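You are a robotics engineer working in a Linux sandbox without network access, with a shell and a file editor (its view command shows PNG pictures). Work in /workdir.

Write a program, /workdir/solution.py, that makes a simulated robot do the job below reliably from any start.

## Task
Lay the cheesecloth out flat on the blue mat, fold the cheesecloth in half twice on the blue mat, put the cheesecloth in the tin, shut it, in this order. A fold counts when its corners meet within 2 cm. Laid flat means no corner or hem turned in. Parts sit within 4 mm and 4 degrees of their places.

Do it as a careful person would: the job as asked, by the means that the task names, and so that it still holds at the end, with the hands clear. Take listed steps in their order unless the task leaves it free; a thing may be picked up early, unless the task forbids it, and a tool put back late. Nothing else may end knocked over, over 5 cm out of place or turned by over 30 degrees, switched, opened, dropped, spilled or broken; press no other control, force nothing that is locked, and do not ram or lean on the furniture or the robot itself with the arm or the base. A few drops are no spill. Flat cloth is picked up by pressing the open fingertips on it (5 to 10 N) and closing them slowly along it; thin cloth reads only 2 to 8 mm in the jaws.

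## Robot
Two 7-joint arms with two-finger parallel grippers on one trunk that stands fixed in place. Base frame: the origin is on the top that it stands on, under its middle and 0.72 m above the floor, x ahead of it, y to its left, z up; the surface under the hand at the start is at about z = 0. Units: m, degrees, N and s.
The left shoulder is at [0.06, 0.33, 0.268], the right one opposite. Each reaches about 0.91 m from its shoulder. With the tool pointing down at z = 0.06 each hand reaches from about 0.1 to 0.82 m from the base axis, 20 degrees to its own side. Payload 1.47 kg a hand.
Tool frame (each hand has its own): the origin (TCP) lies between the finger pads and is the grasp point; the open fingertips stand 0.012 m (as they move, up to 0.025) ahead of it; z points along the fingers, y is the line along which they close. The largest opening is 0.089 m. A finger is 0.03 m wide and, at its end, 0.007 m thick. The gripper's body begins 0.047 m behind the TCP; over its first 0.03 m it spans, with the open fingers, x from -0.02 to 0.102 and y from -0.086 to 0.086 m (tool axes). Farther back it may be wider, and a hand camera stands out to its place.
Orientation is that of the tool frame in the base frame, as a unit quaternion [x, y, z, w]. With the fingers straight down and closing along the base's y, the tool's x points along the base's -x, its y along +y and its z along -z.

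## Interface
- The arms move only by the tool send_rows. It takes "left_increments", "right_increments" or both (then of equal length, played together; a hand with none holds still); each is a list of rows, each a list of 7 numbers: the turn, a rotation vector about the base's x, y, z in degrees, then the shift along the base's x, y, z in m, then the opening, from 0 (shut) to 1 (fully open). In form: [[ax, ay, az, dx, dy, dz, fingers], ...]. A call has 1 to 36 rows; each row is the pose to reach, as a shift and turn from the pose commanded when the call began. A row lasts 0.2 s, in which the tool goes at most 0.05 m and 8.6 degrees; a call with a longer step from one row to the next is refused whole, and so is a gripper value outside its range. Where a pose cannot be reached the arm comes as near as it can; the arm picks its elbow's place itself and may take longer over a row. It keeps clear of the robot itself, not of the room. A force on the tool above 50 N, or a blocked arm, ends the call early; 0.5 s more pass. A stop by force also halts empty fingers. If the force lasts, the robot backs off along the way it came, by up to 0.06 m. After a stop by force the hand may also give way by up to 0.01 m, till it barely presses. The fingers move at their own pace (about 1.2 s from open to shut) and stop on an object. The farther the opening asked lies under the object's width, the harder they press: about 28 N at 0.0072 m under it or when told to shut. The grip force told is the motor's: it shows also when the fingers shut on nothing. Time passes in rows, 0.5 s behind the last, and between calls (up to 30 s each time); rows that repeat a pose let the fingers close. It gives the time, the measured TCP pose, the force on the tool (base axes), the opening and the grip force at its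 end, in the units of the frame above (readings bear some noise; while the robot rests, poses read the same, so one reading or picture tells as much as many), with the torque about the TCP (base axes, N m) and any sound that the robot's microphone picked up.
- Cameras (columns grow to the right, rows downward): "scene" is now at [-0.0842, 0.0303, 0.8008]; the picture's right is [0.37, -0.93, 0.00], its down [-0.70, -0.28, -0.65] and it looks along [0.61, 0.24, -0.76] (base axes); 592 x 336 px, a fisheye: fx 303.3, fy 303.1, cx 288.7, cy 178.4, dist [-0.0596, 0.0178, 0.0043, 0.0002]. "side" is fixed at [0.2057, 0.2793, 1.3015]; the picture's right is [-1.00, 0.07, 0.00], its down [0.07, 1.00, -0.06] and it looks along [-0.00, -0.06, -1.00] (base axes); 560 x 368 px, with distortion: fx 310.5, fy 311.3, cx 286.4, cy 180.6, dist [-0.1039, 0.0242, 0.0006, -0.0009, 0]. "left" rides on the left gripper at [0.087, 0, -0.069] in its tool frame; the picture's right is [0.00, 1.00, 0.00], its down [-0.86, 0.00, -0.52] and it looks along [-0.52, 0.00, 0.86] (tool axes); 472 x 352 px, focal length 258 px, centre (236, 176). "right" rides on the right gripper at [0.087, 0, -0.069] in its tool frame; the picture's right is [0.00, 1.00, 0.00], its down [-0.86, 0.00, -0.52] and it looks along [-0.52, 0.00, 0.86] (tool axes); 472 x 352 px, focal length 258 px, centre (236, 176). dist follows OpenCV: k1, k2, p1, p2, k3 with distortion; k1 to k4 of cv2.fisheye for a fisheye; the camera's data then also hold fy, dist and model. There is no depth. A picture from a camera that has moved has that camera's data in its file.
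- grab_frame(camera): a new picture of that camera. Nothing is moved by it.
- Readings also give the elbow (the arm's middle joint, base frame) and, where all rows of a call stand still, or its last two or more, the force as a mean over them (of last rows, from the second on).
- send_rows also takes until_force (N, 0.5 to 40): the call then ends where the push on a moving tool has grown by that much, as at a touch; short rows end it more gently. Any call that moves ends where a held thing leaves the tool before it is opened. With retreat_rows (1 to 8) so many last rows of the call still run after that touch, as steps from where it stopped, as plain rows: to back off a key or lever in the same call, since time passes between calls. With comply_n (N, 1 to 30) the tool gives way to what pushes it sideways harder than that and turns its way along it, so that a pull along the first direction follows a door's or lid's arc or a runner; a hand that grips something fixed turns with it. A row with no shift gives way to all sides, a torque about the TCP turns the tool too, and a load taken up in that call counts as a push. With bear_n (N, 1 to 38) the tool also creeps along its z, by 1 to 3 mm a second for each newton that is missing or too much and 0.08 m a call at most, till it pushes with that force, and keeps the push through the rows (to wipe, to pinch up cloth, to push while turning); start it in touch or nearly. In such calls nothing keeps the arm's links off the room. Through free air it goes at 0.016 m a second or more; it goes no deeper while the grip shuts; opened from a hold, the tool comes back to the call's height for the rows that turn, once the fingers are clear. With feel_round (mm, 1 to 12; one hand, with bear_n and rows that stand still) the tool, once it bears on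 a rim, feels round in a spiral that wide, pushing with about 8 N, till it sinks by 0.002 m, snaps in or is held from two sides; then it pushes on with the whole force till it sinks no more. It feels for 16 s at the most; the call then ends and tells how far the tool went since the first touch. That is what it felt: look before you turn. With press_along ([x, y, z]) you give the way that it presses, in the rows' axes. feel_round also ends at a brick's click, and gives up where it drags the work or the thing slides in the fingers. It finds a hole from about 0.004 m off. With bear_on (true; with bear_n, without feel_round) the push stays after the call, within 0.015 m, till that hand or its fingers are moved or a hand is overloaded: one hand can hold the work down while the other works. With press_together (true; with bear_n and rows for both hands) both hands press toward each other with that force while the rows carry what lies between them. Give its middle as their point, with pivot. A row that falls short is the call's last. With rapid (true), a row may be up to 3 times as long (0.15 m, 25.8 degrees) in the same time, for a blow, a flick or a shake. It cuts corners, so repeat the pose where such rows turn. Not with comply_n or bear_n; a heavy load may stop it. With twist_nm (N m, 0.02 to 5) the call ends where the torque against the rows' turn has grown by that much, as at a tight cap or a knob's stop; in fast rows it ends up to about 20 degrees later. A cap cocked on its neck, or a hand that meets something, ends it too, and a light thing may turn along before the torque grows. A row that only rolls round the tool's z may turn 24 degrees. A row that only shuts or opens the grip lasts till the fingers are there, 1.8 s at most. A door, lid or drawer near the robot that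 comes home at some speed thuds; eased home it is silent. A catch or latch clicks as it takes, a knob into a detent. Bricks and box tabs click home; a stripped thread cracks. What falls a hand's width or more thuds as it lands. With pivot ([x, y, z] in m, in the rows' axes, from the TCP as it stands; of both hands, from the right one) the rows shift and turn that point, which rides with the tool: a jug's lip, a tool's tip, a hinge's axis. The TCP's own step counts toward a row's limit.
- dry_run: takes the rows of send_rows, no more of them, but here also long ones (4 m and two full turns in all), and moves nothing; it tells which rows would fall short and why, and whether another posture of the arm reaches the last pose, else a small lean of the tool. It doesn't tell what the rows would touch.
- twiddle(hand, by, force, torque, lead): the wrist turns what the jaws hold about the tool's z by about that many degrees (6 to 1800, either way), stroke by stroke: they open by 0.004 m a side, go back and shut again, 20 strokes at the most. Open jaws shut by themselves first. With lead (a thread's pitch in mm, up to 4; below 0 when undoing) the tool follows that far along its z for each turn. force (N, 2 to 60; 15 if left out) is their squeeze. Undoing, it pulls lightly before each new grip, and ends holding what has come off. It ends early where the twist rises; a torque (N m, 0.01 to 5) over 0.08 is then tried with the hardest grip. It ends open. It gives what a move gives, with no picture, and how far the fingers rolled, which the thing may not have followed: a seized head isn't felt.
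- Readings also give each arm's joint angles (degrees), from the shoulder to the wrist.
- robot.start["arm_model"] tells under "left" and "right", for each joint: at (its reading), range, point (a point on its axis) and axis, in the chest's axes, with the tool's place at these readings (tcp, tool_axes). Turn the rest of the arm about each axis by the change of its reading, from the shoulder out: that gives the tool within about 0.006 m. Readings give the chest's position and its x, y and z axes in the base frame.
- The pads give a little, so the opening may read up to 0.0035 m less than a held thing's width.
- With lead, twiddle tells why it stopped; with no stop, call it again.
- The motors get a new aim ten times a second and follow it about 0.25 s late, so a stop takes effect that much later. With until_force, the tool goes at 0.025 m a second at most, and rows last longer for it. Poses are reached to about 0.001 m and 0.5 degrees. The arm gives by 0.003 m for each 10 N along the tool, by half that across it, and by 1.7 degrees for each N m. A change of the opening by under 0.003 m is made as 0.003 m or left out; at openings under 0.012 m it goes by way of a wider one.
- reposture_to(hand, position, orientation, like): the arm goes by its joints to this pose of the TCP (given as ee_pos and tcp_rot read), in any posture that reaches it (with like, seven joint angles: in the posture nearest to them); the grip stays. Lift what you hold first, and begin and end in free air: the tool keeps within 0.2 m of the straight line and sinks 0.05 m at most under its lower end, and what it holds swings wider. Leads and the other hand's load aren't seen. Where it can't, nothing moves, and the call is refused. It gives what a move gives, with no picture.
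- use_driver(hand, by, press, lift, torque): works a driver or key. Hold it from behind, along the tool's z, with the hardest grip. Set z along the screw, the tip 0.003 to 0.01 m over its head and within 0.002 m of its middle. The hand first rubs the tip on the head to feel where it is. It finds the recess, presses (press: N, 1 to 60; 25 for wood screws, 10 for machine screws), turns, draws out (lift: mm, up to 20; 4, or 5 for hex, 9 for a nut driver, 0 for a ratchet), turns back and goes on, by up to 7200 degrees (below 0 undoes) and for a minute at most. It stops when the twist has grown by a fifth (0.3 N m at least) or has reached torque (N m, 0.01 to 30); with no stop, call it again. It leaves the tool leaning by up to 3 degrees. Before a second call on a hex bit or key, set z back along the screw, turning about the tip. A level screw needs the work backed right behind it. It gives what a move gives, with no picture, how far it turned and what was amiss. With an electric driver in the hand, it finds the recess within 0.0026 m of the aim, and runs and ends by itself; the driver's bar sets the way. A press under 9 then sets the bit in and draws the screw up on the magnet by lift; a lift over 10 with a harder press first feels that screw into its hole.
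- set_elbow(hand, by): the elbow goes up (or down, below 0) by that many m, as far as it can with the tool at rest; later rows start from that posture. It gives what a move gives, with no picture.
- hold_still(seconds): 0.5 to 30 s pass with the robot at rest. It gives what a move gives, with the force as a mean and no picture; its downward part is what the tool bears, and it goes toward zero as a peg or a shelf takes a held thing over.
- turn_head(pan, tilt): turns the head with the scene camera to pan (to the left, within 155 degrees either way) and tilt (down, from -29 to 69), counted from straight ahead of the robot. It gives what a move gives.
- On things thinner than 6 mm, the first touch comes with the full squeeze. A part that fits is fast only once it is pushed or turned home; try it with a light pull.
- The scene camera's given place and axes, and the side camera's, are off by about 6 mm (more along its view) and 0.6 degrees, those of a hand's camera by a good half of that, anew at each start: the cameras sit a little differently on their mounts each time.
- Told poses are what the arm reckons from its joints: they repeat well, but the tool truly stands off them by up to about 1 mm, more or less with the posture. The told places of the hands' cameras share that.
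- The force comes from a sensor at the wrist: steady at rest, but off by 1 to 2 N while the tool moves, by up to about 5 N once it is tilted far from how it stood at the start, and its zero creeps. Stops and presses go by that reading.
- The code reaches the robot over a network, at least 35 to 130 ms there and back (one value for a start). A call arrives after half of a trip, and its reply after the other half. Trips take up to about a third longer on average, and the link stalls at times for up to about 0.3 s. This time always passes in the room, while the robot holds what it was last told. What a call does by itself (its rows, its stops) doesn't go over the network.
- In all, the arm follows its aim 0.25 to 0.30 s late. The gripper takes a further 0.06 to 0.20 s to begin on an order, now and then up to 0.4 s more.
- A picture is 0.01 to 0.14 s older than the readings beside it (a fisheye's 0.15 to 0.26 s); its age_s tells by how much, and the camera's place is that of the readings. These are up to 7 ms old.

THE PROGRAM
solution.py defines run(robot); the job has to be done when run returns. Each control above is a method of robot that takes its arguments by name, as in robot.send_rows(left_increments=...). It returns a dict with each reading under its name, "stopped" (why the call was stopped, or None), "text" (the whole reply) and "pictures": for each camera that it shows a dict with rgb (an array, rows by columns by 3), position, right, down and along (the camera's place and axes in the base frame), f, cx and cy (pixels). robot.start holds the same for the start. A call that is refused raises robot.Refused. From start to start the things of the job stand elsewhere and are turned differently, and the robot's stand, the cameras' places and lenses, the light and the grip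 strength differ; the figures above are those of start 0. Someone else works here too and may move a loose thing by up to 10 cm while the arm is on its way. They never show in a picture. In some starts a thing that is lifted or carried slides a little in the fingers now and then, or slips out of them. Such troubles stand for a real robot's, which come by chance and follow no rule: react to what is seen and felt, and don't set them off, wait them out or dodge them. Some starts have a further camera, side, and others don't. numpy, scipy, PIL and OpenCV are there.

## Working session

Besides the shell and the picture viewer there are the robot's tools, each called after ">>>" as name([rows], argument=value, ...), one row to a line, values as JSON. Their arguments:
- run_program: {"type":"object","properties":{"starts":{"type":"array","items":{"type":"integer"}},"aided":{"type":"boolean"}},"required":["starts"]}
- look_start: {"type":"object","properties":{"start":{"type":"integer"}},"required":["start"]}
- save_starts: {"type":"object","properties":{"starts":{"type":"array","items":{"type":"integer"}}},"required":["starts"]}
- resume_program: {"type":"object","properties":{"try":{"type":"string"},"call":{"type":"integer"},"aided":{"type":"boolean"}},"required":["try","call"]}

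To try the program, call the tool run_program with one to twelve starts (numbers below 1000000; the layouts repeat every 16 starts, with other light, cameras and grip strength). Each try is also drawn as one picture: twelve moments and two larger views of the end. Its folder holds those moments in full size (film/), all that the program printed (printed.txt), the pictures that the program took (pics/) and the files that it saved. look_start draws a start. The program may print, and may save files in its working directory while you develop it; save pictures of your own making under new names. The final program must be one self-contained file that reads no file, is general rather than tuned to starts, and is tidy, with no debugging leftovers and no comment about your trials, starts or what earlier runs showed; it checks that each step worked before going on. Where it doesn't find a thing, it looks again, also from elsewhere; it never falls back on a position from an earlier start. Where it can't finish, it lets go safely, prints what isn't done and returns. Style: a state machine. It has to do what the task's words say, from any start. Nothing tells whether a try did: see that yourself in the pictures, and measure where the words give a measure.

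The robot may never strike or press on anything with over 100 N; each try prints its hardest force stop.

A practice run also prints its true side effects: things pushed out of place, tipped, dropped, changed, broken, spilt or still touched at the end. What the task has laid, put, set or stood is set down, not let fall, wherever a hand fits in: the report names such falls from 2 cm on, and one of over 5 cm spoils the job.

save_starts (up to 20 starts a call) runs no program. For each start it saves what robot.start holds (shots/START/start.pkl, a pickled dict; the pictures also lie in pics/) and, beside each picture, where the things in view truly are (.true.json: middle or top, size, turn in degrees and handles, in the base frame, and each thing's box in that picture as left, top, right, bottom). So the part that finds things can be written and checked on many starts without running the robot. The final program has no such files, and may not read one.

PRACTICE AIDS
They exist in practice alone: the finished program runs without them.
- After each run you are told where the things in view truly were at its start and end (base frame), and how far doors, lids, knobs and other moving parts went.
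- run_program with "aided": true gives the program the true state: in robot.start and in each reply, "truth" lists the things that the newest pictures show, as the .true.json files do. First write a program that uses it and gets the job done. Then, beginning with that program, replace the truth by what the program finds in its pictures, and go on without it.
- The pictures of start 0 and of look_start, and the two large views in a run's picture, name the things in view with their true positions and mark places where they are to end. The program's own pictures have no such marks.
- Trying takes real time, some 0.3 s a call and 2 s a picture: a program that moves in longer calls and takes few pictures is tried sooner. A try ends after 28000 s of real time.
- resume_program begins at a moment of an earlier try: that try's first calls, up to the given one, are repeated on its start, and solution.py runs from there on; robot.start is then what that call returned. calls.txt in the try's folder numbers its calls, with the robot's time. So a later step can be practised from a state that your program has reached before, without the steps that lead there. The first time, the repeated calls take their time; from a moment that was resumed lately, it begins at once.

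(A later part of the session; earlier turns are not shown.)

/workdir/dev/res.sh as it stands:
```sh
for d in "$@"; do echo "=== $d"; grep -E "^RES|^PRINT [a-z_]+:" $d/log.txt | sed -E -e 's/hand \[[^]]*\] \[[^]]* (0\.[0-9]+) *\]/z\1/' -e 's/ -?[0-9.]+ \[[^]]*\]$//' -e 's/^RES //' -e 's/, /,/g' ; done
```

```bash
cd /workdir; sh dev/res.sh runs/037_* | grep -E "^===|^strip|^folded|^stowed|^packet|^smooth|^pressed|^[0-9-]|PRINT" | cut -c1-110 | head -120
```

```text
=== runs/037_start176
30
strip z0.01 [[7,15,-2],[8,-276,-6],[-1,-276,-6]] 2D 291 3D 291 g 0.0887 0.0884
PRINT fold_twice: stopped in row 2 (left hand): the held thing left the tool; the commanded pose is now the me
PRINT free_hands: the right hand fell short of [0.33 0.35 0.19]
PRINT stow: a layer was missed
PRINT assess: the cloth does not lie as it should
PRINT take_trailing_corner: reposture_to was refused: it found no way there; nothing moved
PRINT assess: the cloth does not lie as it should
=== runs/037_start178
20
PRINT assess: the cloth does not lie as it should
strip z0.014 [[-13,-279,5],[-2,-298,-9],[-11,0,-10]] 2D 298 3D 298 g 0.0887 0.0887
PRINT fold_twice: stopped in row 2 (left hand): the held thing left the tool; the commanded pose is now the me
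PRINT assess: the cloth does not lie as it should
PRINT assess: the cloth does not lie as it should
=== runs/037_start179
30
strip z0.004 [[3,-8,9],[9,-296,8],[5,-298,0]] 2D 298 3D 298 g 0.0888 0.0888
PRINT fold_twice: stopped in row 2 (left hand): the held thing left the tool; the commanded pose is now the me
PRINT stow: stopped in row 3 (left hand): the held thing left the tool; the commanded pose is now the measured
PRINT assess: the cloth does not lie as it should
=== runs/037_start180
8
strip z0.004 [[6,-1,4],[7,-295,0],[3,-298,0]] 2D 298 3D 298 g 0.0887 0.0887
folded z0.004 [[6,1,1],[6,-4,16],[7,-11,19]] 2D 13 3D 23 g 0.0397 0.04
smoothed z0.005 [[8,3,0],[14,5,14],[15,-3,19]] 2D 15 3D 24 g 0.0533 0.0887
=== runs/037_start181
20
PRINT assess: the cloth does not lie as it should
PRINT assess: the cloth does not lie as it should
PRINT assess: the cloth does not lie as it should
=== runs/037_start183
8
strip z0.004 [[12,-3,1],[13,-299,2],[7,-298,0]] 2D 299 3D 299 g 0.0888 0.0888
folded z0.004 [[11,-3,1],[11,-1,13],[10,-16,12]] 2D 19 3D 22 g 0.04 0.0404
smoothed z0.005 [[9,-2,0],[12,7,4],[14,-9,13]] 2D 17 3D 21 g 0.0516 0.0888
=== runs/037_start184
20
strip z0.004 [[6,-5,0],[6,-300,2],[2,-299,0]] 2D 300 3D 300 g 0.0889 0.0889
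folded z0.004 [[7,-3,1],[7,0,6],[2,-10,14]] 2D 11 3D 17 g 0.0405 0.0405
PRINT stow: stopped in row 3 (left hand): the held thing left the tool; the commanded pose is now the measured
strip z0.009 [[-6,0,0],[-6,297,-5],[-1,290,4]] 2D 297 3D 297 g 0.0889 0.0889
PRINT fold_twice: stopped in row 2 (left hand): the held thing left the tool; the commanded pose is now the me
=== runs/037_start185
30
strip z0.004 [[6,1,7],[9,-296,6],[4,-297,0]] 2D 298 3D 298 g 0.0883 0.0888
PRINT fold_twice: stopped in row 2 (left hand): the held thing left the tool; the commanded pose is now the me
PRINT free_hands: the right hand fell short of [0.33 0.35 0.19]
PRINT assess: the right hand fell short of [0.33 0.35 0.24]
smoothed z0.005 [[4,2,1],[8,10,0],[3,8,23]] 2D 13 3D 25 g 0.0519 0.0888
=== runs/037_start188
30
PRINT assess: reposture_to was refused: it found no way there; nothing moved
PRINT assess: reposture_to was refused: it found no way there; nothing moved
PRINT assess: reposture_to was refused: it found no way there; nothing moved
PRINT assess: reposture_to was refused: it found no way there; nothing moved
PRINT assess: reposture_to was refused: it found no way there; nothing moved
PRINT assess: reposture_to was refused: it found no way there; nothing moved
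PRINT assess: reposture_to was refused: it found no way there; nothing moved
PRINT assess: reposture_to was refused: it found no way there; nothing moved
PRINT assess: reposture_to was refused: it found no way there; nothing moved
PRINT assess: reposture_to was refused: it found no way there; nothing moved
PRINT assess: reposture_to was refused: it found no way there; nothing moved
PRINT assess: reposture_to was refused: it found no way there; nothing moved
PRINT assess: reposture_to was refused: it found no way there; nothing moved
PRINT assess: reposture_to was refused: it found no way there; nothing moved
=== runs/037_start189
8
strip z0.004 [[7,1,1],[9,-294,7],[5,-298,0]] 2D 299 3D 299 g 0.0886 0.0889
folded z0.004 [[7,0,1],[7,2,2],[-23,-2,15]] 2D 30 3D 33 g 0.0403 0.0403
PRINT assess: the cloth does not lie as it should
PRINT take_trailing_corner: the hands would come too near each other
PRINT take_trailing_corner: the hands would come too near each other
PRINT take_trailing_corner: the hands would come too near each other
PRINT take_trailing_corner: stopped in row 1 (left hand): the held thing left the tool; the commanded pose is 
=== runs/037_start190
20
strip z0.004 [[2,-2,2],[5,-297,4],[-1,-298,0]] 2D 298 3D 298 g 0.0887 0.0887
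PRINT fold_twice: stopped in row 2 (left hand): the held thing left the tool; the commanded pose is now the me
PRINT free_hands: the right hand fell short of [0.33 0.3  0.19]
PRINT assess: the cloth does not lie as it should
PRINT take_trailing_corner: the hands would come too near each other
PRINT take_heap: the heap was missed
PRINT assess: the cloth does not lie as it should
=== runs/037_start193
20
PRINT assess: reposture_to was refused: it found no way there; nothing moved
PRINT assess: reposture_to was refused: it found no way there; nothing moved
PRINT assess: reposture_to was refused: it found no way there; nothing moved
PRINT assess: reposture_to was refused: it found no way there; nothing moved
PRINT assess: reposture_to was refused: it found no way there; nothing moved
PRINT assess: reposture_to was refused: it found no way there; nothing moved
PRINT assess: reposture_to was refused: it found no way there; nothing moved
PRINT assess: reposture_to was refused: it found no way there; nothing moved
PRINT assess: reposture_to was refused: it found no way there; nothing moved
PRINT assess: reposture_to was refused: it found no way there; nothing moved
PRINT assess: reposture_to was refused: it found no way there; nothing moved
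PRINT assess: reposture_to was refused: it found no way there; nothing moved
PRINT assess: reposture_to was refused: it found no way there; nothing moved
PRINT assess: reposture_to was refused: it found no way there; nothing moved
```

```bash
cd /workdir; sh dev/res.sh runs/034_* runs/035_* | grep -E "^===|^strip|^folded|^stowed|^packet|^smooth|^pressed|^[0-9-]|PRINT" | cut -c1-110 | uniq | head -150; for d in runs/035_*; do echo $d; grep -E "pic .* (assess|check_stowed)" $d/log.txt | tail -4 | cut -c1-200; done
```

```text
=== runs/034_start150
strip z0.004 [[8,-1,1],[8,-298,1],[2,-298,0]] 2D 298 3D 298 g 0.0883 0.0888
pressed z0.004 [[8,-1,0],[5,2,8],[2,-4,13]] 2D 8 3D 15 g 0.0396 0.0403
PRINT stow: a layer was missed
pressed z0.005 [[9,2,3],[16,7,9],[15,-4,12]] 2D 17 3D 20 g 0.0 0.0888
=== runs/034_start151
strip z0.004 [[1,-1,3],[4,-296,3],[4,-298,0]] 2D 298 3D 298 g 0.0887 0.0887
pressed z0.004 [[1,-1,2],[-7,3,5],[-2,-12,20]] 2D 16 3D 23 g 0.04 0.0403
pressed z0.005 [[3,5,0],[-3,8,0],[1,6,15]] 2D 9 3D 16 g 0.0 0.0887
=== runs/034_start152
PRINT fold_once: the right hand holds no cloth
PRINT assess: the cloth does not lie as it should
strip z0.004 [[7,-4,0],[9,-297,4],[2,-298,0]] 2D 298 3D 298 g 0.0888 0.0888
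pressed z0.004 [[7,-3,0],[7,0,10],[1,-6,13]] 2D 8 3D 15 g 0.0396 0.0396
pressed z0.005 [[-20,27,0],[-11,37,10],[-13,31,14]] 2D 39 3D 40 g 0.0 0.0888
PRINT check_stowed: the packet does not lie folded in the tin
=== runs/034_start153
strip z0.004 [[7,-3,1],[10,-298,4],[5,-298,0]] 2D 298 3D 298 g 0.0888 0.0888
pressed z0.004 [[8,0,2],[3,0,4],[6,-20,23]] 2D 21 3D 31 g 0.0396 0.04
PRINT stow: a layer was missed
pressed z0.007 [[-16,-19,0],[5,10,-2],[9,5,15]] 2D 36 3D 38 g 0.0 0.0888
=== runs/034_start154
strip z0.004 [[8,1,0],[7,-293,9],[0,-297,0]] 2D 298 3D 298 g 0.0886 0.0889
pressed z0.004 [[8,0,0],[6,0,2],[-4,-2,17]] 2D 12 3D 21 g 0.0399 0.0395
pressed z0.005 [[9,-5,0],[22,10,0],[17,8,15]] 2D 24 3D 24 g 0.0 0.0886
=== runs/034_start155
PRINT take_heap: the heap was missed
strip z0.004 [[2,-4,1],[5,-297,4],[0,-298,0]] 2D 298 3D 298 g 0.0887 0.0887
pressed z0.004 [[2,-1,1],[-9,-7,8],[-14,-12,20]] 2D 19 3D 27 g 0.0394 0.0394
pressed z0.005 [[4,2,0],[-6,-3,11],[-7,-3,14]] 2D 12 3D 18 g 0.0 0.0887
PRINT check_stowed: the packet does not lie folded in the tin
=== runs/034_start156
PRINT lay: the hands would come too near each other
PRINT assess: the cloth does not lie as it should
PRINT lay: the hands do not hold the ends of one hem
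=== runs/034_start157
strip z0.004 [[3,-2,1],[6,-296,2],[-1,-298,0]] 2D 298 3D 298 g 0.0887 0.0887
pressed z0.004 [[3,-1,1],[-4,1,13],[-9,-10,20]] 2D 15 3D 24 g 0.0403 0.04
PRINT stow: a layer was missed
pressed z0.005 [[4,4,0],[2,7,11],[1,1,14]] 2D 7 3D 15 g 0.0 0.0887
=== runs/034_start158
strip z0.004 [[3,-3,1],[5,-297,4],[0,-298,0]] 2D 298 3D 298 g 0.0888 0.0888
pressed z0.004 [[2,-3,1],[-1,1,3],[-71,-105,5]] 2D 127 3D 127 g 0.04 0.0397
PRINT stow: a layer was missed
pressed z0.005 [[-4,-13,1],[-3,6,9],[-75,-106,10]] 2D 133 3D 133 g 0.0 0.0888
PRINT check_stowed: the packet does not lie folded in the tin
=== runs/034_start159
strip z0.004 [[2,-1,5],[3,-296,7],[-5,-293,0]] 2D 296 3D 296 g 0.0889 0.0889
pressed z0.004 [[3,-2,3],[-3,-2,4],[-116,-135,12]] 2D 178 3D 179 g 0.0405 0.0396
PRINT stow: a layer was missed
pressed z0.005 [[-23,63,0],[-14,74,14],[-148,-45,16]] 2D 179 3D 179 g 0.0 0.0889
PRINT check_stowed: the packet does not lie folded in the tin
=== runs/034_start162
strip z0.004 [[5,-4,3],[4,-297,4],[4,-298,0]] 2D 298 3D 298 g 0.0888 0.0885
pressed z0.004 [[4,-2,1],[5,2,8],[2,-8,15]] 2D 10 3D 17 g 0.0403 0.0395
PRINT stow: a layer was missed
pressed z0.005 [[4,-2,0],[8,4,13],[9,-8,16]] 2D 12 3D 20 g 0.0 0.0888
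=== runs/034_start163
strip z0.004 [[8,-3,1],[11,-299,2],[2,-297,0]] 2D 299 3D 299 g 0.0888 0.0888
pressed z0.004 [[5,-2,0],[3,1,10],[-5,-3,15]] 2D 10 3D 18 g 0.0396 0.04
PRINT stow: a layer was missed
pressed z0.005 [[-3,-12,1],[10,7,15],[9,0,16]] 2D 23 3D 27 g 0.0 0.0884
=== runs/035_start164
0.04 20 0.035
strip z0.004 [[6,-3,1],[8,-299,2],[5,-298,0]] 2D 299 3D 299 g 0.0888 0.0888
folded z0.004 [[5,-2,1],[2,7,9],[1,0,15]] 2D 9 3D 15 g 0.0403 0.0399
PRINT stow: a layer was missed
pressed z0.005 [[-16,-27,2],[8,3,12],[1,-12,16]] 2D 38 3D 40 g 0.0 0.0888
=== runs/035_start165
0.04 0 0.05
strip z0.004 [[5,-1,1],[7,-297,2],[1,-297,0]] 2D 297 3D 297 g 0.0887 0.0885
folded z0.004 [[5,-1,1],[5,-5,10],[-4,-7,13]] 2D 11 3D 16 g 0.0395 0.0405
pressed z0.005 [[6,0,1],[7,1,12],[7,-4,17]] 2D 8 3D 19 g 0.0 0.0887
=== runs/035_start166
0.03 0 0.05
PRINT lay: the hands do not hold the ends of one hem
strip z0.004 [[-1,0,2],[4,-291,0],[-2,-297,0]] 2D 297 3D 297 g 0.0888 0.0888
folded z0.004 [[-1,2,1],[7,-2,9],[-19,-35,19]] 2D 42 3D 45 g 0.04 0.0396
pressed z0.005 [[-2,3,1],[2,0,4],[-13,-24,20]] 2D 29 3D 35 g 0.0 0.0888
PRINT check_shut: the lid is not in sight
PRINT check_stowed: the tin is not in sight
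=== runs/035_start167
0.04 20 0.05
strip z0.004 [[2,-5,1],[8,-297,2],[6,-299,0]] 2D 299 3D 299 g 0.0884 0.0889
folded z0.004 [[3,-2,1],[1,0,7],[-5,-6,18]] 2D 9 3D 20 g 0.0396 0.0396
pressed z0.005 [[6,2,1],[8,4,2],[5,-4,20]] 2D 9 3D 21 g 0.0 0.0889
=== runs/035_start168
0.04 0 0.045
strip z0.004 [[7,1,2],[3,-296,11],[-2,-297,0]] 2D 298 3D 298 g 0.089 0.0883
folded z0.004 [[6,2,3],[9,-1,12],[5,-11,17]] 2D 13 3D 21 g 0.04 0.04
pressed z0.005 [[6,0,3],[15,7,7],[23,-4,26]] 2D 23 3D 35 g 0.0 0.089
=== runs/035_start169
0.03 0 0.045
strip z0.004 [[7,1,4],[8,-297,1],[2,-296,0]] 2D 298 3D 298 g 0.0888 0.0888
folded z0.004 [[7,1,2],[5,1,15],[-4,-15,18]] 2D 19 3D 25 g 0.0399 0.0399
PRINT assess: the cloth does not lie as it should
=== runs/035_start170
0.04 20 0.045
strip z0.004 [[3,-1,4],[6,-296,0],[1,-298,0]] 2D 298 3D 298 g 0.0887 0.0887
folded z0.004 [[3,-1,3],[-2,2,11],[-1,-1,16]] 2D 6 3D 16 g 0.0394 0.0405
pressed z0.005 [[3,3,1],[3,7,9],[4,3,13]] 2D 8 3D 14 g 0.0 0.0887
=== runs/035_start171
0.04 0 0.055
PRINT assess: the cloth does not lie as it should
PRINT take_heap: the left arm cannot go straight to [0.26 0.31 0.09]
=== runs/035_start172
0.03 0 0.055
PRINT assess: reposture_to was refused: it found no way there; nothing moved
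=== runs/035_start173
0.04 20 0.055
strip z0.004 [[12,-5,1],[16,-299,3],[8,-298,0]] 2D 299 3D 299 g 0.0888 0.0888
folded z0.004 [[13,-7,2],[7,3,10],[-18,-9,15]] 2D 31 3D 34 g 0.0399 0.0399
PRINT assess: the cloth does not lie as it should
=== runs/035_start174
0.04 0 0.035
strip z0.004 [[5,-2,0],[7,-297,1],[-1,-298,0]] 2D 298 3D 298 g 0.0888 0.0888
folded z0.004 [[4,-2,0],[2,2,1],[-9,-7,15]] 2D 14 3D 20 g 0.04 0.0403
PRINT stow: a layer was missed
pressed z0.005 [[2,4,0],[0,9,6],[1,3,14]] 2D 9 3D 14 g 0.0 0.0888
=== runs/035_start177
0.04 0 0.05
PRINT lay: stopped in row 3 (left hand): the held thing left the tool; the commanded pose is now the measured 
PRINT assess: reposture_to was refused: it found no way there; nothing moved
runs/035_start164
259.5 pic 25 assess own [[0.459, 0.379, 0.004], [0.457, 0.365, 0.005], [0.459, 0.387, 0.019], [0.459, 0.377, 0.024]] open 0.26 top 0.024
282.6 pic 29 assess own [[0.462, 0.384, 0.005], [0.453, 0.354, 0.006], [0.466, 0.386, 0.017], [0.465, 0.377, 0.024]] open 0.26 top 0.027
340.7 pic 35 check_stowed own [[0.495, 0.689, 0.005], [0.479, 0.662, 0.007], [0.503, 0.692, 0.017], [0.496, 0.677, 0.021]] open 0.26 top 0.025
340.7 pic 36 check_stowed own [[0.495, 0.689, 0.005], [0.479, 0.662, 0.007], [0.503, 0.692, 0.017], [0.496, 0.677, 0.021]] open 0.26 top 0.025
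runs/035_start165
173.8 pic 14 assess own [[0.456, 0.371, 0.004], [0.461, 0.37, 0.005], [0.463, 0.074, 0.006], [0.457, 0.074, 0.004]] open 0.52 top 0.018
236.5 pic 18 assess own [[0.46, 0.373, 0.004], [0.465, 0.372, 0.005], [0.465, 0.368, 0.014], [0.456, 0.366, 0.017]] open 0.27 top 0.022
288.6 pic 24 check_stowed own [[0.478, 0.672, 0.005], [0.484, 0.672, 0.006], [0.485, 0.673, 0.017], [0.485, 0.668, 0.022]] open 0.26 top 0.022
288.6 pic 25 check_stowed own [[0.478, 0.672, 0.005], [0.484, 0.672, 0.006], [0.485, 0.673, 0.017], [0.485, 0.668, 0.022]] open 0.26 top 0.022
runs/035_start166
567.5 pic 61 check_stowed own [[0.466, 0.606, 0.005], [0.464, 0.609, 0.006], [0.468, 0.606, 0.009], [0.453, 0.582, 0.025]] open 0.27 top 0.025
569.5 pic 62 check_stowed own [[0.466, 0.606, 0.005], [0.464, 0.609, 0.006], [0.468, 0.606, 0.009], [0.453, 0.582, 0.025]] open 0.27 top 0.025
571.1 pic 63 check_stowed own [[0.466, 0.606, 0.005], [0.464, 0.609, 0.006], [0.468, 0.606, 0.009], [0.453, 0.582, 0.025]] open 0.27 top 0.025
572.6 pic 64 check_stowed own [[0.466, 0.606, 0.005], [0.464, 0.609, 0.006], [0.468, 0.606, 0.009], [0.453, 0.582, 0.025]] open 0.27 top 0.025
runs/035_start167
169.9 pic 14 assess own [[0.449, 0.382, 0.004], [0.451, 0.377, 0.005], [0.457, 0.085, 0.006], [0.455, 0.083, 0.004]] open 0.52 top 0.017
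217.2 pic 18 assess own [[0.452, 0.387, 0.004], [0.455, 0.385, 0.005], [0.453, 0.387, 0.011], [0.447, 0.381, 0.022]] open 0.27 top 0.022
271.5 pic 24 check_stowed own [[0.408, 0.651, 0.005], [0.414, 0.653, 0.006], [0.416, 0.655, 0.007], [0.413, 0.647, 0.025]] open 0.27 top 0.025
271.5 pic 25 check_stowed own [[0.408, 0.651, 0.005], [0.414, 0.653, 0.006], [0.416, 0.655, 0.007], [0.413, 0.647, 0.025]] open 0.27 top 0.025
runs/035_start168
165.0 pic 13 assess own [[0.451, 0.374, 0.004], [0.458, 0.375, 0.006], [0.454, 0.078, 0.015], [0.449, 0.077, 0.004]] open 0.5 top 0.018
228.7 pic 17 assess own [[0.445, 0.399, 0.004], [0.451, 0.401, 0.007], [0.454, 0.398, 0.016], [0.45, 0.388, 0.021]] open 0.26 top 0.021
284.4 pic 23 check_stowed own [[0.431, 0.685, 0.005], [0.437, 0.685, 0.008], [0.446, 0.692, 0.012], [0.454, 0.681, 0.031]] open 0.27 top 0.031
284.4 pic 24 check_stowed own [[0.431, 0.685, 0.005], [0.437, 0.685, 0.008], [0.446, 0.692, 0.012], [0.454, 0.681, 0.031]] open 0.27 top 0.031
runs/035_start169
37.3 pic 9 assess own [[0.254, -0.277, 0.005], [0.248, -0.188, 0.001], [0.302, -0.149, 0.001], [0.474, -0.271, 0.004]] open 0.32 top 0.052
163.8 pic 13 assess own [[0.201, 0.329, 0.005], [0.494, 0.331, 0.004], [0.494, 0.035, 0.004], [0.201, 0.036, 0.004]] open 1.0 top 0.011
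204.9 pic 14 assess own [[0.456, 0.324, 0.004], [0.463, 0.325, 0.008], [0.464, 0.027, 0.005], [0.458, 0.028, 0.004]] open 0.53 top 0.018
252.7 pic 18 assess own [[0.456, 0.346, 0.004], [0.463, 0.347, 0.006], [0.461, 0.347, 0.019], [0.452, 0.331, 0.022]] open 0.26 top 0.024
runs/035_start170
168.4 pic 13 assess own [[0.457, 0.325, 0.004], [0.46, 0.324, 0.008], [0.463, 0.029, 0.004], [0.458, 0.027, 0.004]] open 0.51 top 0.017
218.6 pic 17 assess own [[0.458, 0.335, 0.004], [0.461, 0.334, 0.007], [0.456, 0.337, 0.015], [0.457, 0.334, 0.02]] open 0.26 top 0.023
271.5 pic 23 check_stowed own [[0.466, 0.601, 0.005], [0.469, 0.604, 0.006], [0.469, 0.608, 0.014], [0.47, 0.604, 0.018]] open 0.26 top 0.02
271.5 pic 24 check_stowed own [[0.466, 0.601, 0.005], [0.469, 0.604, 0.006], [0.469, 0.608, 0.014], [0.47, 0.604, 0.018]] open 0.26 top 0.02
runs/035_start171
179.9 pic 18 assess own [[0.488, 0.336, 0.012], [0.224, 0.312, 0.007], [0.202, 0.051, 0.014], [0.202, 0.318, 0.007]] open 0.49 top 0.029
181.6 pic 19 assess own [[0.488, 0.336, 0.012], [0.224, 0.312, 0.007], [0.202, 0.051, 0.014], [0.202, 0.318, 0.007]] open 0.49 top 0.029
194.2 pic 20 assess own [[0.488, 0.336, 0.012], [0.224, 0.312, 0.007], [0.202, 0.051, 0.014], [0.202, 0.318, 0.007]] open 0.49 top 0.029
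195.3 pic 21 assess own [[0.488, 0.336, 0.012], [0.224, 0.312, 0.007], [0.202, 0.051, 0.014], [0.202, 0.318, 0.007]] open 0.49 top 0.029
runs/035_start172
35.3 pic 9 assess own [[0.076, -0.124, 0.002], [0.077, -0.037, 0.001], [0.181, 0.001, 0.001], [0.295, -0.201, 0.002]] open 0.35 top 0.058
runs/035_start173
37.3 pic 9 assess own [[0.155, -0.244, 0.003], [0.156, -0.139, 0.001], [0.166, -0.095, 0.001], [0.389, -0.193, 0.002]] open 0.36 top 0.057
130.7 pic 12 assess own [[0.151, 0.274, 0.007], [0.443, 0.275, 0.004], [0.442, -0.018, 0.007], [0.149, -0.018, 0.004]] open 0.99 top 0.01
174.7 pic 13 assess own [[0.443, 0.277, 0.004], [0.455, 0.272, 0.005], [0.459, -0.022, 0.007], [0.451, -0.021, 0.004]] open 0.49 top 0.019
226.5 pic 17 assess own [[0.449, 0.273, 0.004], [0.462, 0.266, 0.006], [0.456, 0.276, 0.014], [0.431, 0.264, 0.019]] open 0.26 top 0.028
runs/035_start174
220.3 pic 17 assess own [[0.462, 0.269, 0.004], [0.466, 0.267, 0.004], [0.464, 0.271, 0.005], [0.453, 0.262, 0.019]] open 0.27 top 0.022
243.6 pic 21 assess own [[0.464, 0.264, 0.004], [0.461, 0.256, 0.006], [0.464, 0.263, 0.02], [0.457, 0.26, 0.026]] open 0.26 top 0.026
300.7 pic 27 check_stowed own [[0.475, 0.56, 0.005], [0.477, 0.564, 0.005], [0.475, 0.569, 0.011], [0.476, 0.563, 0.019]] open 0.27 top 0.02
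300.7 pic 28 check_stowed own [[0.475, 0.56, 0.005], [0.477, 0.564, 0.005], [0.475, 0.569, 0.011], [0.476, 0.563, 0.019]] open 0.27 top 0.02
runs/035_start177
35.7 pic 9 assess own [[0.127, -0.19, 0.001], [0.116, -0.099, 0.001], [0.158, -0.024, 0.002], [0.363, -0.167, 0.001]] open 0.37 top 0.059
```

```bash
cd /workdir; sed -n '/def fold_twice/,/def check_stowed/p' src_034/d_job.py; sed -n '/def fold_twice/,/def check_stowed/p' src_036/d_job.py | head -60; cat dev/t22.py
```

```text
    def fold_twice(self):
        """Turns the strip's right end over onto its left end, the left hand at its far corner and the right hand at its near one.
        The hands lean apart, which keeps the arms clear of each other."""
        body, fingers, scene, box = self.body, self.fingers, self.scene, self.cloth.box()
        along = unit(90 + wrap(box.yaw - 90, 180))
        ahead = unit(heading(along) - 90)
        right_end, left_end = self.cloth.rim(box.middle, -along), self.cloth.rim(box.middle, along)
        far, near = self.cloth.by_corner(right_end, -along, ahead, 0.017), self.cloth.by_corner(right_end, -along, -ahead, 0.012)
        body.go('left', body.eased('left', [*(far + 0.2 * along), 0.1], -180))
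        down = fingers.scoop({'left': Spot(far, along, -180, 90), 'right': Spot(near, along, 0, 90)}, 2, TAKE, {'right': 14 * ahead})
        fingers.check_layers(down, along)
        start, beside = down['left'].tips[:2], (down['right'].tips - down['left'].tips)[:2] @ ahead * ahead

        def at(place, z, left_pitch, right_pitch, opening=0.0):
            """Both hands, with the left one's right fingertip at the place."""
            poses = {'left': Pose.tips_at([*place, z], down['left'].yaw, left_pitch * along - 4 * ahead),
                     'right': Pose.tips_at([*(place + beside), z + 0.005], down['right'].yaw, right_pitch * along + 13 * ahead)}
            return {h: pose.moved(pose.rot.apply([0, -SIDES[h] * opening * JAW / 2, 0])) for h, pose in poses.items()}

        self.stage, target = FOLDED_TWICE, self.cloth.by_corner(left_end, along, ahead, 0.015)
        self.cloth_at = target - 0.075 * along - 0.06 * ahead
        fingers.carry(at((start + target - TAKE * along) / 2, 0.085, -10, 8), at(target - (TAKE + 0.05) * along, 0.07, -12, 12), speed=0.1)
        cloth = scene.cloth('left', scene.camera('left'))
        if cloth and length(cloth.by_corner(target, along, ahead, 0.015) - target) < 0.02:
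            target = cloth.by_corner(target, along, ahead, 0.015)
        landing, openings = target - (TAKE + 0.002) * along, np.array([0.12, 0.24, 0.36, 0.45, 0.45])
        fingers.carry(at(landing - 0.01 * along, 0.04, -8, 14), at(landing, 0.014, 0, 15), speed=0.08, wait=1)
        body.play({h: [at(landing, 0.014, 9 * o, 15 + 11 * o, o)[h] for o in openings] for h in HANDS}, dict.fromkeys(HANDS, openings))
        body.move(at(target + 0.012 * along, 0.012, 4, 22, 0.45), speed=0.04)
        body.move(at(target + 0.006 * along, 0.06, 0, 22, 0.45))
        body.move({'right': body.pose('right').moved([0, -0.25, 0.04])}, may_lean=True)
        return self.assess

    # ---- the tin

    def stow(self):
        """Takes the packet by its four loose corners, so that none can shift, and lays it down along the tin's diagonal."""
        body, fingers, scene, box = self.body, self.fingers, self.scene, self.cloth.box()
        tin = self.tin = scene.find_tin(self.tin)
        out, drop = unit(wrap(box.yaw, 90) + 45), CLOTH_SIDE / math.sqrt(2) + 0.005 - TAKE
        down = fingers.scoop({'left': Spot(self.cloth.rim(box.corner_toward(out), out), -out, -225, heading(-out))}, 4, TAKE)
        fingers.check_layers(down, -out)
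        here, diagonal = down['left'], unit(tin.yaw + 45)

        def raised(back, z):
            return {'left': body.eased('left', [*(here.tips[:2] - out * back), z], here.yaw)}

        def over_tin(offset, z):
            return {'left': body.eased('left', [*(tin.middle + diagonal * offset), z], here.yaw + wrap(heading(diagonal) - heading(out)), spare=0.4)}

        fingers.carry(raised(0.1, drop + 0.08), speed=0.1)
        fingers.carry(over_tin(-0.1, drop + 0.08), speed=0.12, wait=3)
        scene.camera('left')
        fingers.carry(over_tin(-0.1, drop + 0.025), over_tin(-0.06, drop - 0.025), over_tin(0.025, 0.075), over_tin(0.06, 0.04),
                      over_tin(0.072, 0.014), speed=0.08, wait=1)
        fingers.unscoop(['left'], diagonal, 0.3)
        body.withdraw(['left'])
        return self.check_stowed

    def check_stowed(self):
    def fold_twice(self):
        """Turns the strip's right end over onto its left end, the left hand at its far corner and the right hand at its near one.
        The hands lean apart, which keeps the arms clear of each other."""
        body, fingers, scene, box = self.body, self.fingers, self.scene, self.cloth.box()
        along = unit(90 + wrap(box.yaw - 90, 180))
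        ahead, askew = unit(heading(along) - 90), unit(heading(along) + STRIP_SKEW)
        right_end, left_end = self.cloth.rim(box.middle, -along), self.cloth.rim(box.middle, along)
        inset = 0.017 - 0.0004 * STRIP_SKEW
        far, near = self.cloth.by_corner(right_end, -along, ahead, inset), self.cloth.by_corner(right_end, -along, -ahead, 0.012)
        target = self.cloth.by_corner(left_end, along, ahead, inset)
        body.go('left', body.eased('left', [*(far + 0.2 * along), 0.1], -180))
        down = fingers.scoop({'left': Spot(far, askew, -180, 90), 'right': Spot(near, along, 0, 90)}, 2, STRIP_TAKE, {'right': 14 * ahead})
        fingers.check_layers(down, along)
        start, beside = down['left'].tips[:2], (down['right'].tips - down['left'].tips)[:2] @ ahead * ahead
        onward = unit(heading(along) - STRIP_SKEW)

        def at(place, z, left_pitch, right_pitch, opening=0.0):
            """Both hands, with the left one's right fingertip at the place."""
            poses = {'left': Pose.tips_at([*place, z], down['left'].yaw - 2 * STRIP_SKEW, left_pitch * onward - 4 * ahead),
                     'right': Pose.tips_at([*(place + beside), z + 0.005], down['right'].yaw, right_pitch * along + 13 * ahead)}
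            return {h: pose.moved(pose.rot.apply([0, -SIDES[h] * opening * JAW / 2, 0])) for h, pose in poses.items()}

        self.stage, self.cloth_at = FOLDED_TWICE, target - 0.075 * along - 0.06 * ahead
        landing = target - STRIP_TAKE * onward
        fingers.carry(at((start + landing) / 2, 0.085, -10, 8), at(landing - 0.05 * along, 0.07, -12, 12), speed=0.1)
        cloth = scene.cloth('left', scene.camera('left'))
        if cloth and length(cloth.by_corner(target, along, ahead, inset) - target) < 0.02:
            target = cloth.by_corner(target, along, ahead, inset)
        landing, openings = target - (STRIP_TAKE + 0.001) * onward, np.array([0.15, 0.3, 0.45, 0.45])
        fingers.carry(at(landing - 0.01 * along, 0.04, -8, 14), at(landing, 0.014, 0, 15), speed=0.08, wait=1)
        body.play({h: [at(landing, 0.014, 9 * o, 15 + 11 * o, o)[h] for o in openings] for h in HANDS}, dict.fromkeys(HANDS, openings))

        # One hand pins the flap while the other strokes its curled end flat.
        body.move({'right': body.pose('right').moved(-0.02 * UP)}, speed=0.025, until_force=3)
        body.move({'left': [at(p, 0.0095, 5, 0, 0.45)['left'] for p in (landing, target + 0.008 * onward)]}, speed=0.04)
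        fingers.press('left', at(target - 0.008 * onward, 0.011, 5, 0, 0.45)['left'])
        body.move({'right': [at(p, 0.011, 4, 22, 0.45)['right'] for p in (landing, landing + (STRIP_TAKE + 0.006) * along)]}, speed=0.04)
        body.call('hold_still', seconds=10)
        body.move({h: body.pose(h).moved(0.05 * UP) for h in HANDS})
        body.move({'right': body.pose('right').moved([0, -0.25, 0.04])}, may_lean=True)
        return self.assess

    # ---- the tin

    def stow(self):
        """Takes the packet by its four loose corners, so that none can shift, and lays it down along the tin's diagonal."""
        body, fingers, scene, box = self.body, self.fingers, self.scene, self.cloth.box()
        self.tin = scene.find_tin(self.tin)
        out, drop = unit(wrap(box.yaw, 90) + 45), CLOTH_SIDE / math.sqrt(2) + 0.005 - PACKET_TAKE
        down = fingers.scoop({'left': Spot(self.cloth.rim(box.corner_toward(out), out), -out, -225, heading(-out))}, 4, PACKET_TAKE)
        fingers.check_layers(down, -out)
        here = down['left']
        fingers.carry({'left': body.eased('left', [*(here.tips[:2] - out * 0.1), drop + 0.08], here.yaw)}, speed=0.1)

        def over_tin(offset, z, lean, aside=0.0):
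            diagonal, yaw = unit(self.tin.yaw + 45), here.yaw + wrap(self.tin.yaw + 45 - heading(out))
            place = self.tin.middle + diagonal * offset + unit(yaw) * aside
            return {'left': body.eased('left', [*place, z], yaw, lean=-lean * diagonal, spare=0.4)}

        for aside in (0.03, 0.0, 0.06, 0.03):
from load import *
import cv2
kind=sys.argv[1]; tiles=[]
for f in sorted(sum((glob.glob(f'/workdir/runs/{g}/p*_assess_*.pkl') for g in sys.argv[2:]),[])):
    s,h,cam,now=load(f); c=s.cloth(h,cam); T=tr(now,'cheesecloth')
    if c is None or T is None: continue
    b=c.box(); o=T['lies_open']
    if not {'flat':o>0.6,'bad':0.6<o<0.975,'strip':0.44<o<0.6,'packet':b.length<0.2 and c.area>0.8*b.length*b.width}[kind]: continue
    R=0.1 if kind=='packet' else 0.19
    key=(f.split('/')[3],str(T['own_corners']))
    if tiles and key==last: continue
    last=key
    v=s.view(h,cam,0.005,b.middle-R,b.middle+R)
    im=cv2.resize(v.warp(cam['rgb'])[::-1,::-1],(320,320)); k=320/(2000*R)
    for i,p in enumerate(T['own_corners']):
        q=v.cell(np.array(p[:2]))*k; cv2.circle(im,(319-int(q[0]),319-int(q[1])),2,(255,0,0),-1)
    cv2.putText(im,f"{f[14:31]} {o} {spread(now)[-1]*1e3:.0f} c{c.crease()*1e3:.0f} b{length(c.bluntest()[1])*1e3:.0f}",(2,315),0,0.42,(255,0,0),1)
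    tiles.append(im)
print(len(tiles)); tiles=tiles[-20:]
while len(tiles)%5: tiles.append(np.zeros_like(tiles[0]))
cv2.imwrite('/tmp/m1.png',np.vstack([np.hstack(tiles[i:i+5]) for i in range(0,len(tiles),5)])[...,::-1])
```

```bash
cd /workdir/dev; cat load.py; python3 t22.py packet '034_*' '035_*'
```

```text
import sys,types,pickle,glob,re,numpy as np
np.set_printoptions(precision=4, suppress=True, linewidth=200)
mod=types.ModuleType('sol'); sys.modules['sol']=mod; G=mod.__dict__
exec(''.join(open(f'/workdir/src/{n}.py').read() for n in ('a_geo','b_body','c_see','d_job')),G)
from sol import *
def load(f):
    cam,now,ex=pickle.load(open(f,'rb')); h=f[:-4].split('_')[-1]
    s=Scene(None); s.mount[h],s.wood[h],s.edge_x,(s.mat_low,s.mat_high)=ex['mount'],ex['wood'],ex['edge_x'],ex['mat']
    return s,h,remounted(cam,ex['mount']),now
def tr(now,name,key=None):
    for t in now.get('truth') or []:
        if t['name']==name and (key is None or key in t): return t
def spread(now):
    c=np.array(tr(now,'cheesecloth')['own_corners']); D=c[:,None]-c
    return np.sort(np.linalg.norm(D[...,:2],axis=2)[np.triu_indices(4,1)])
31
```

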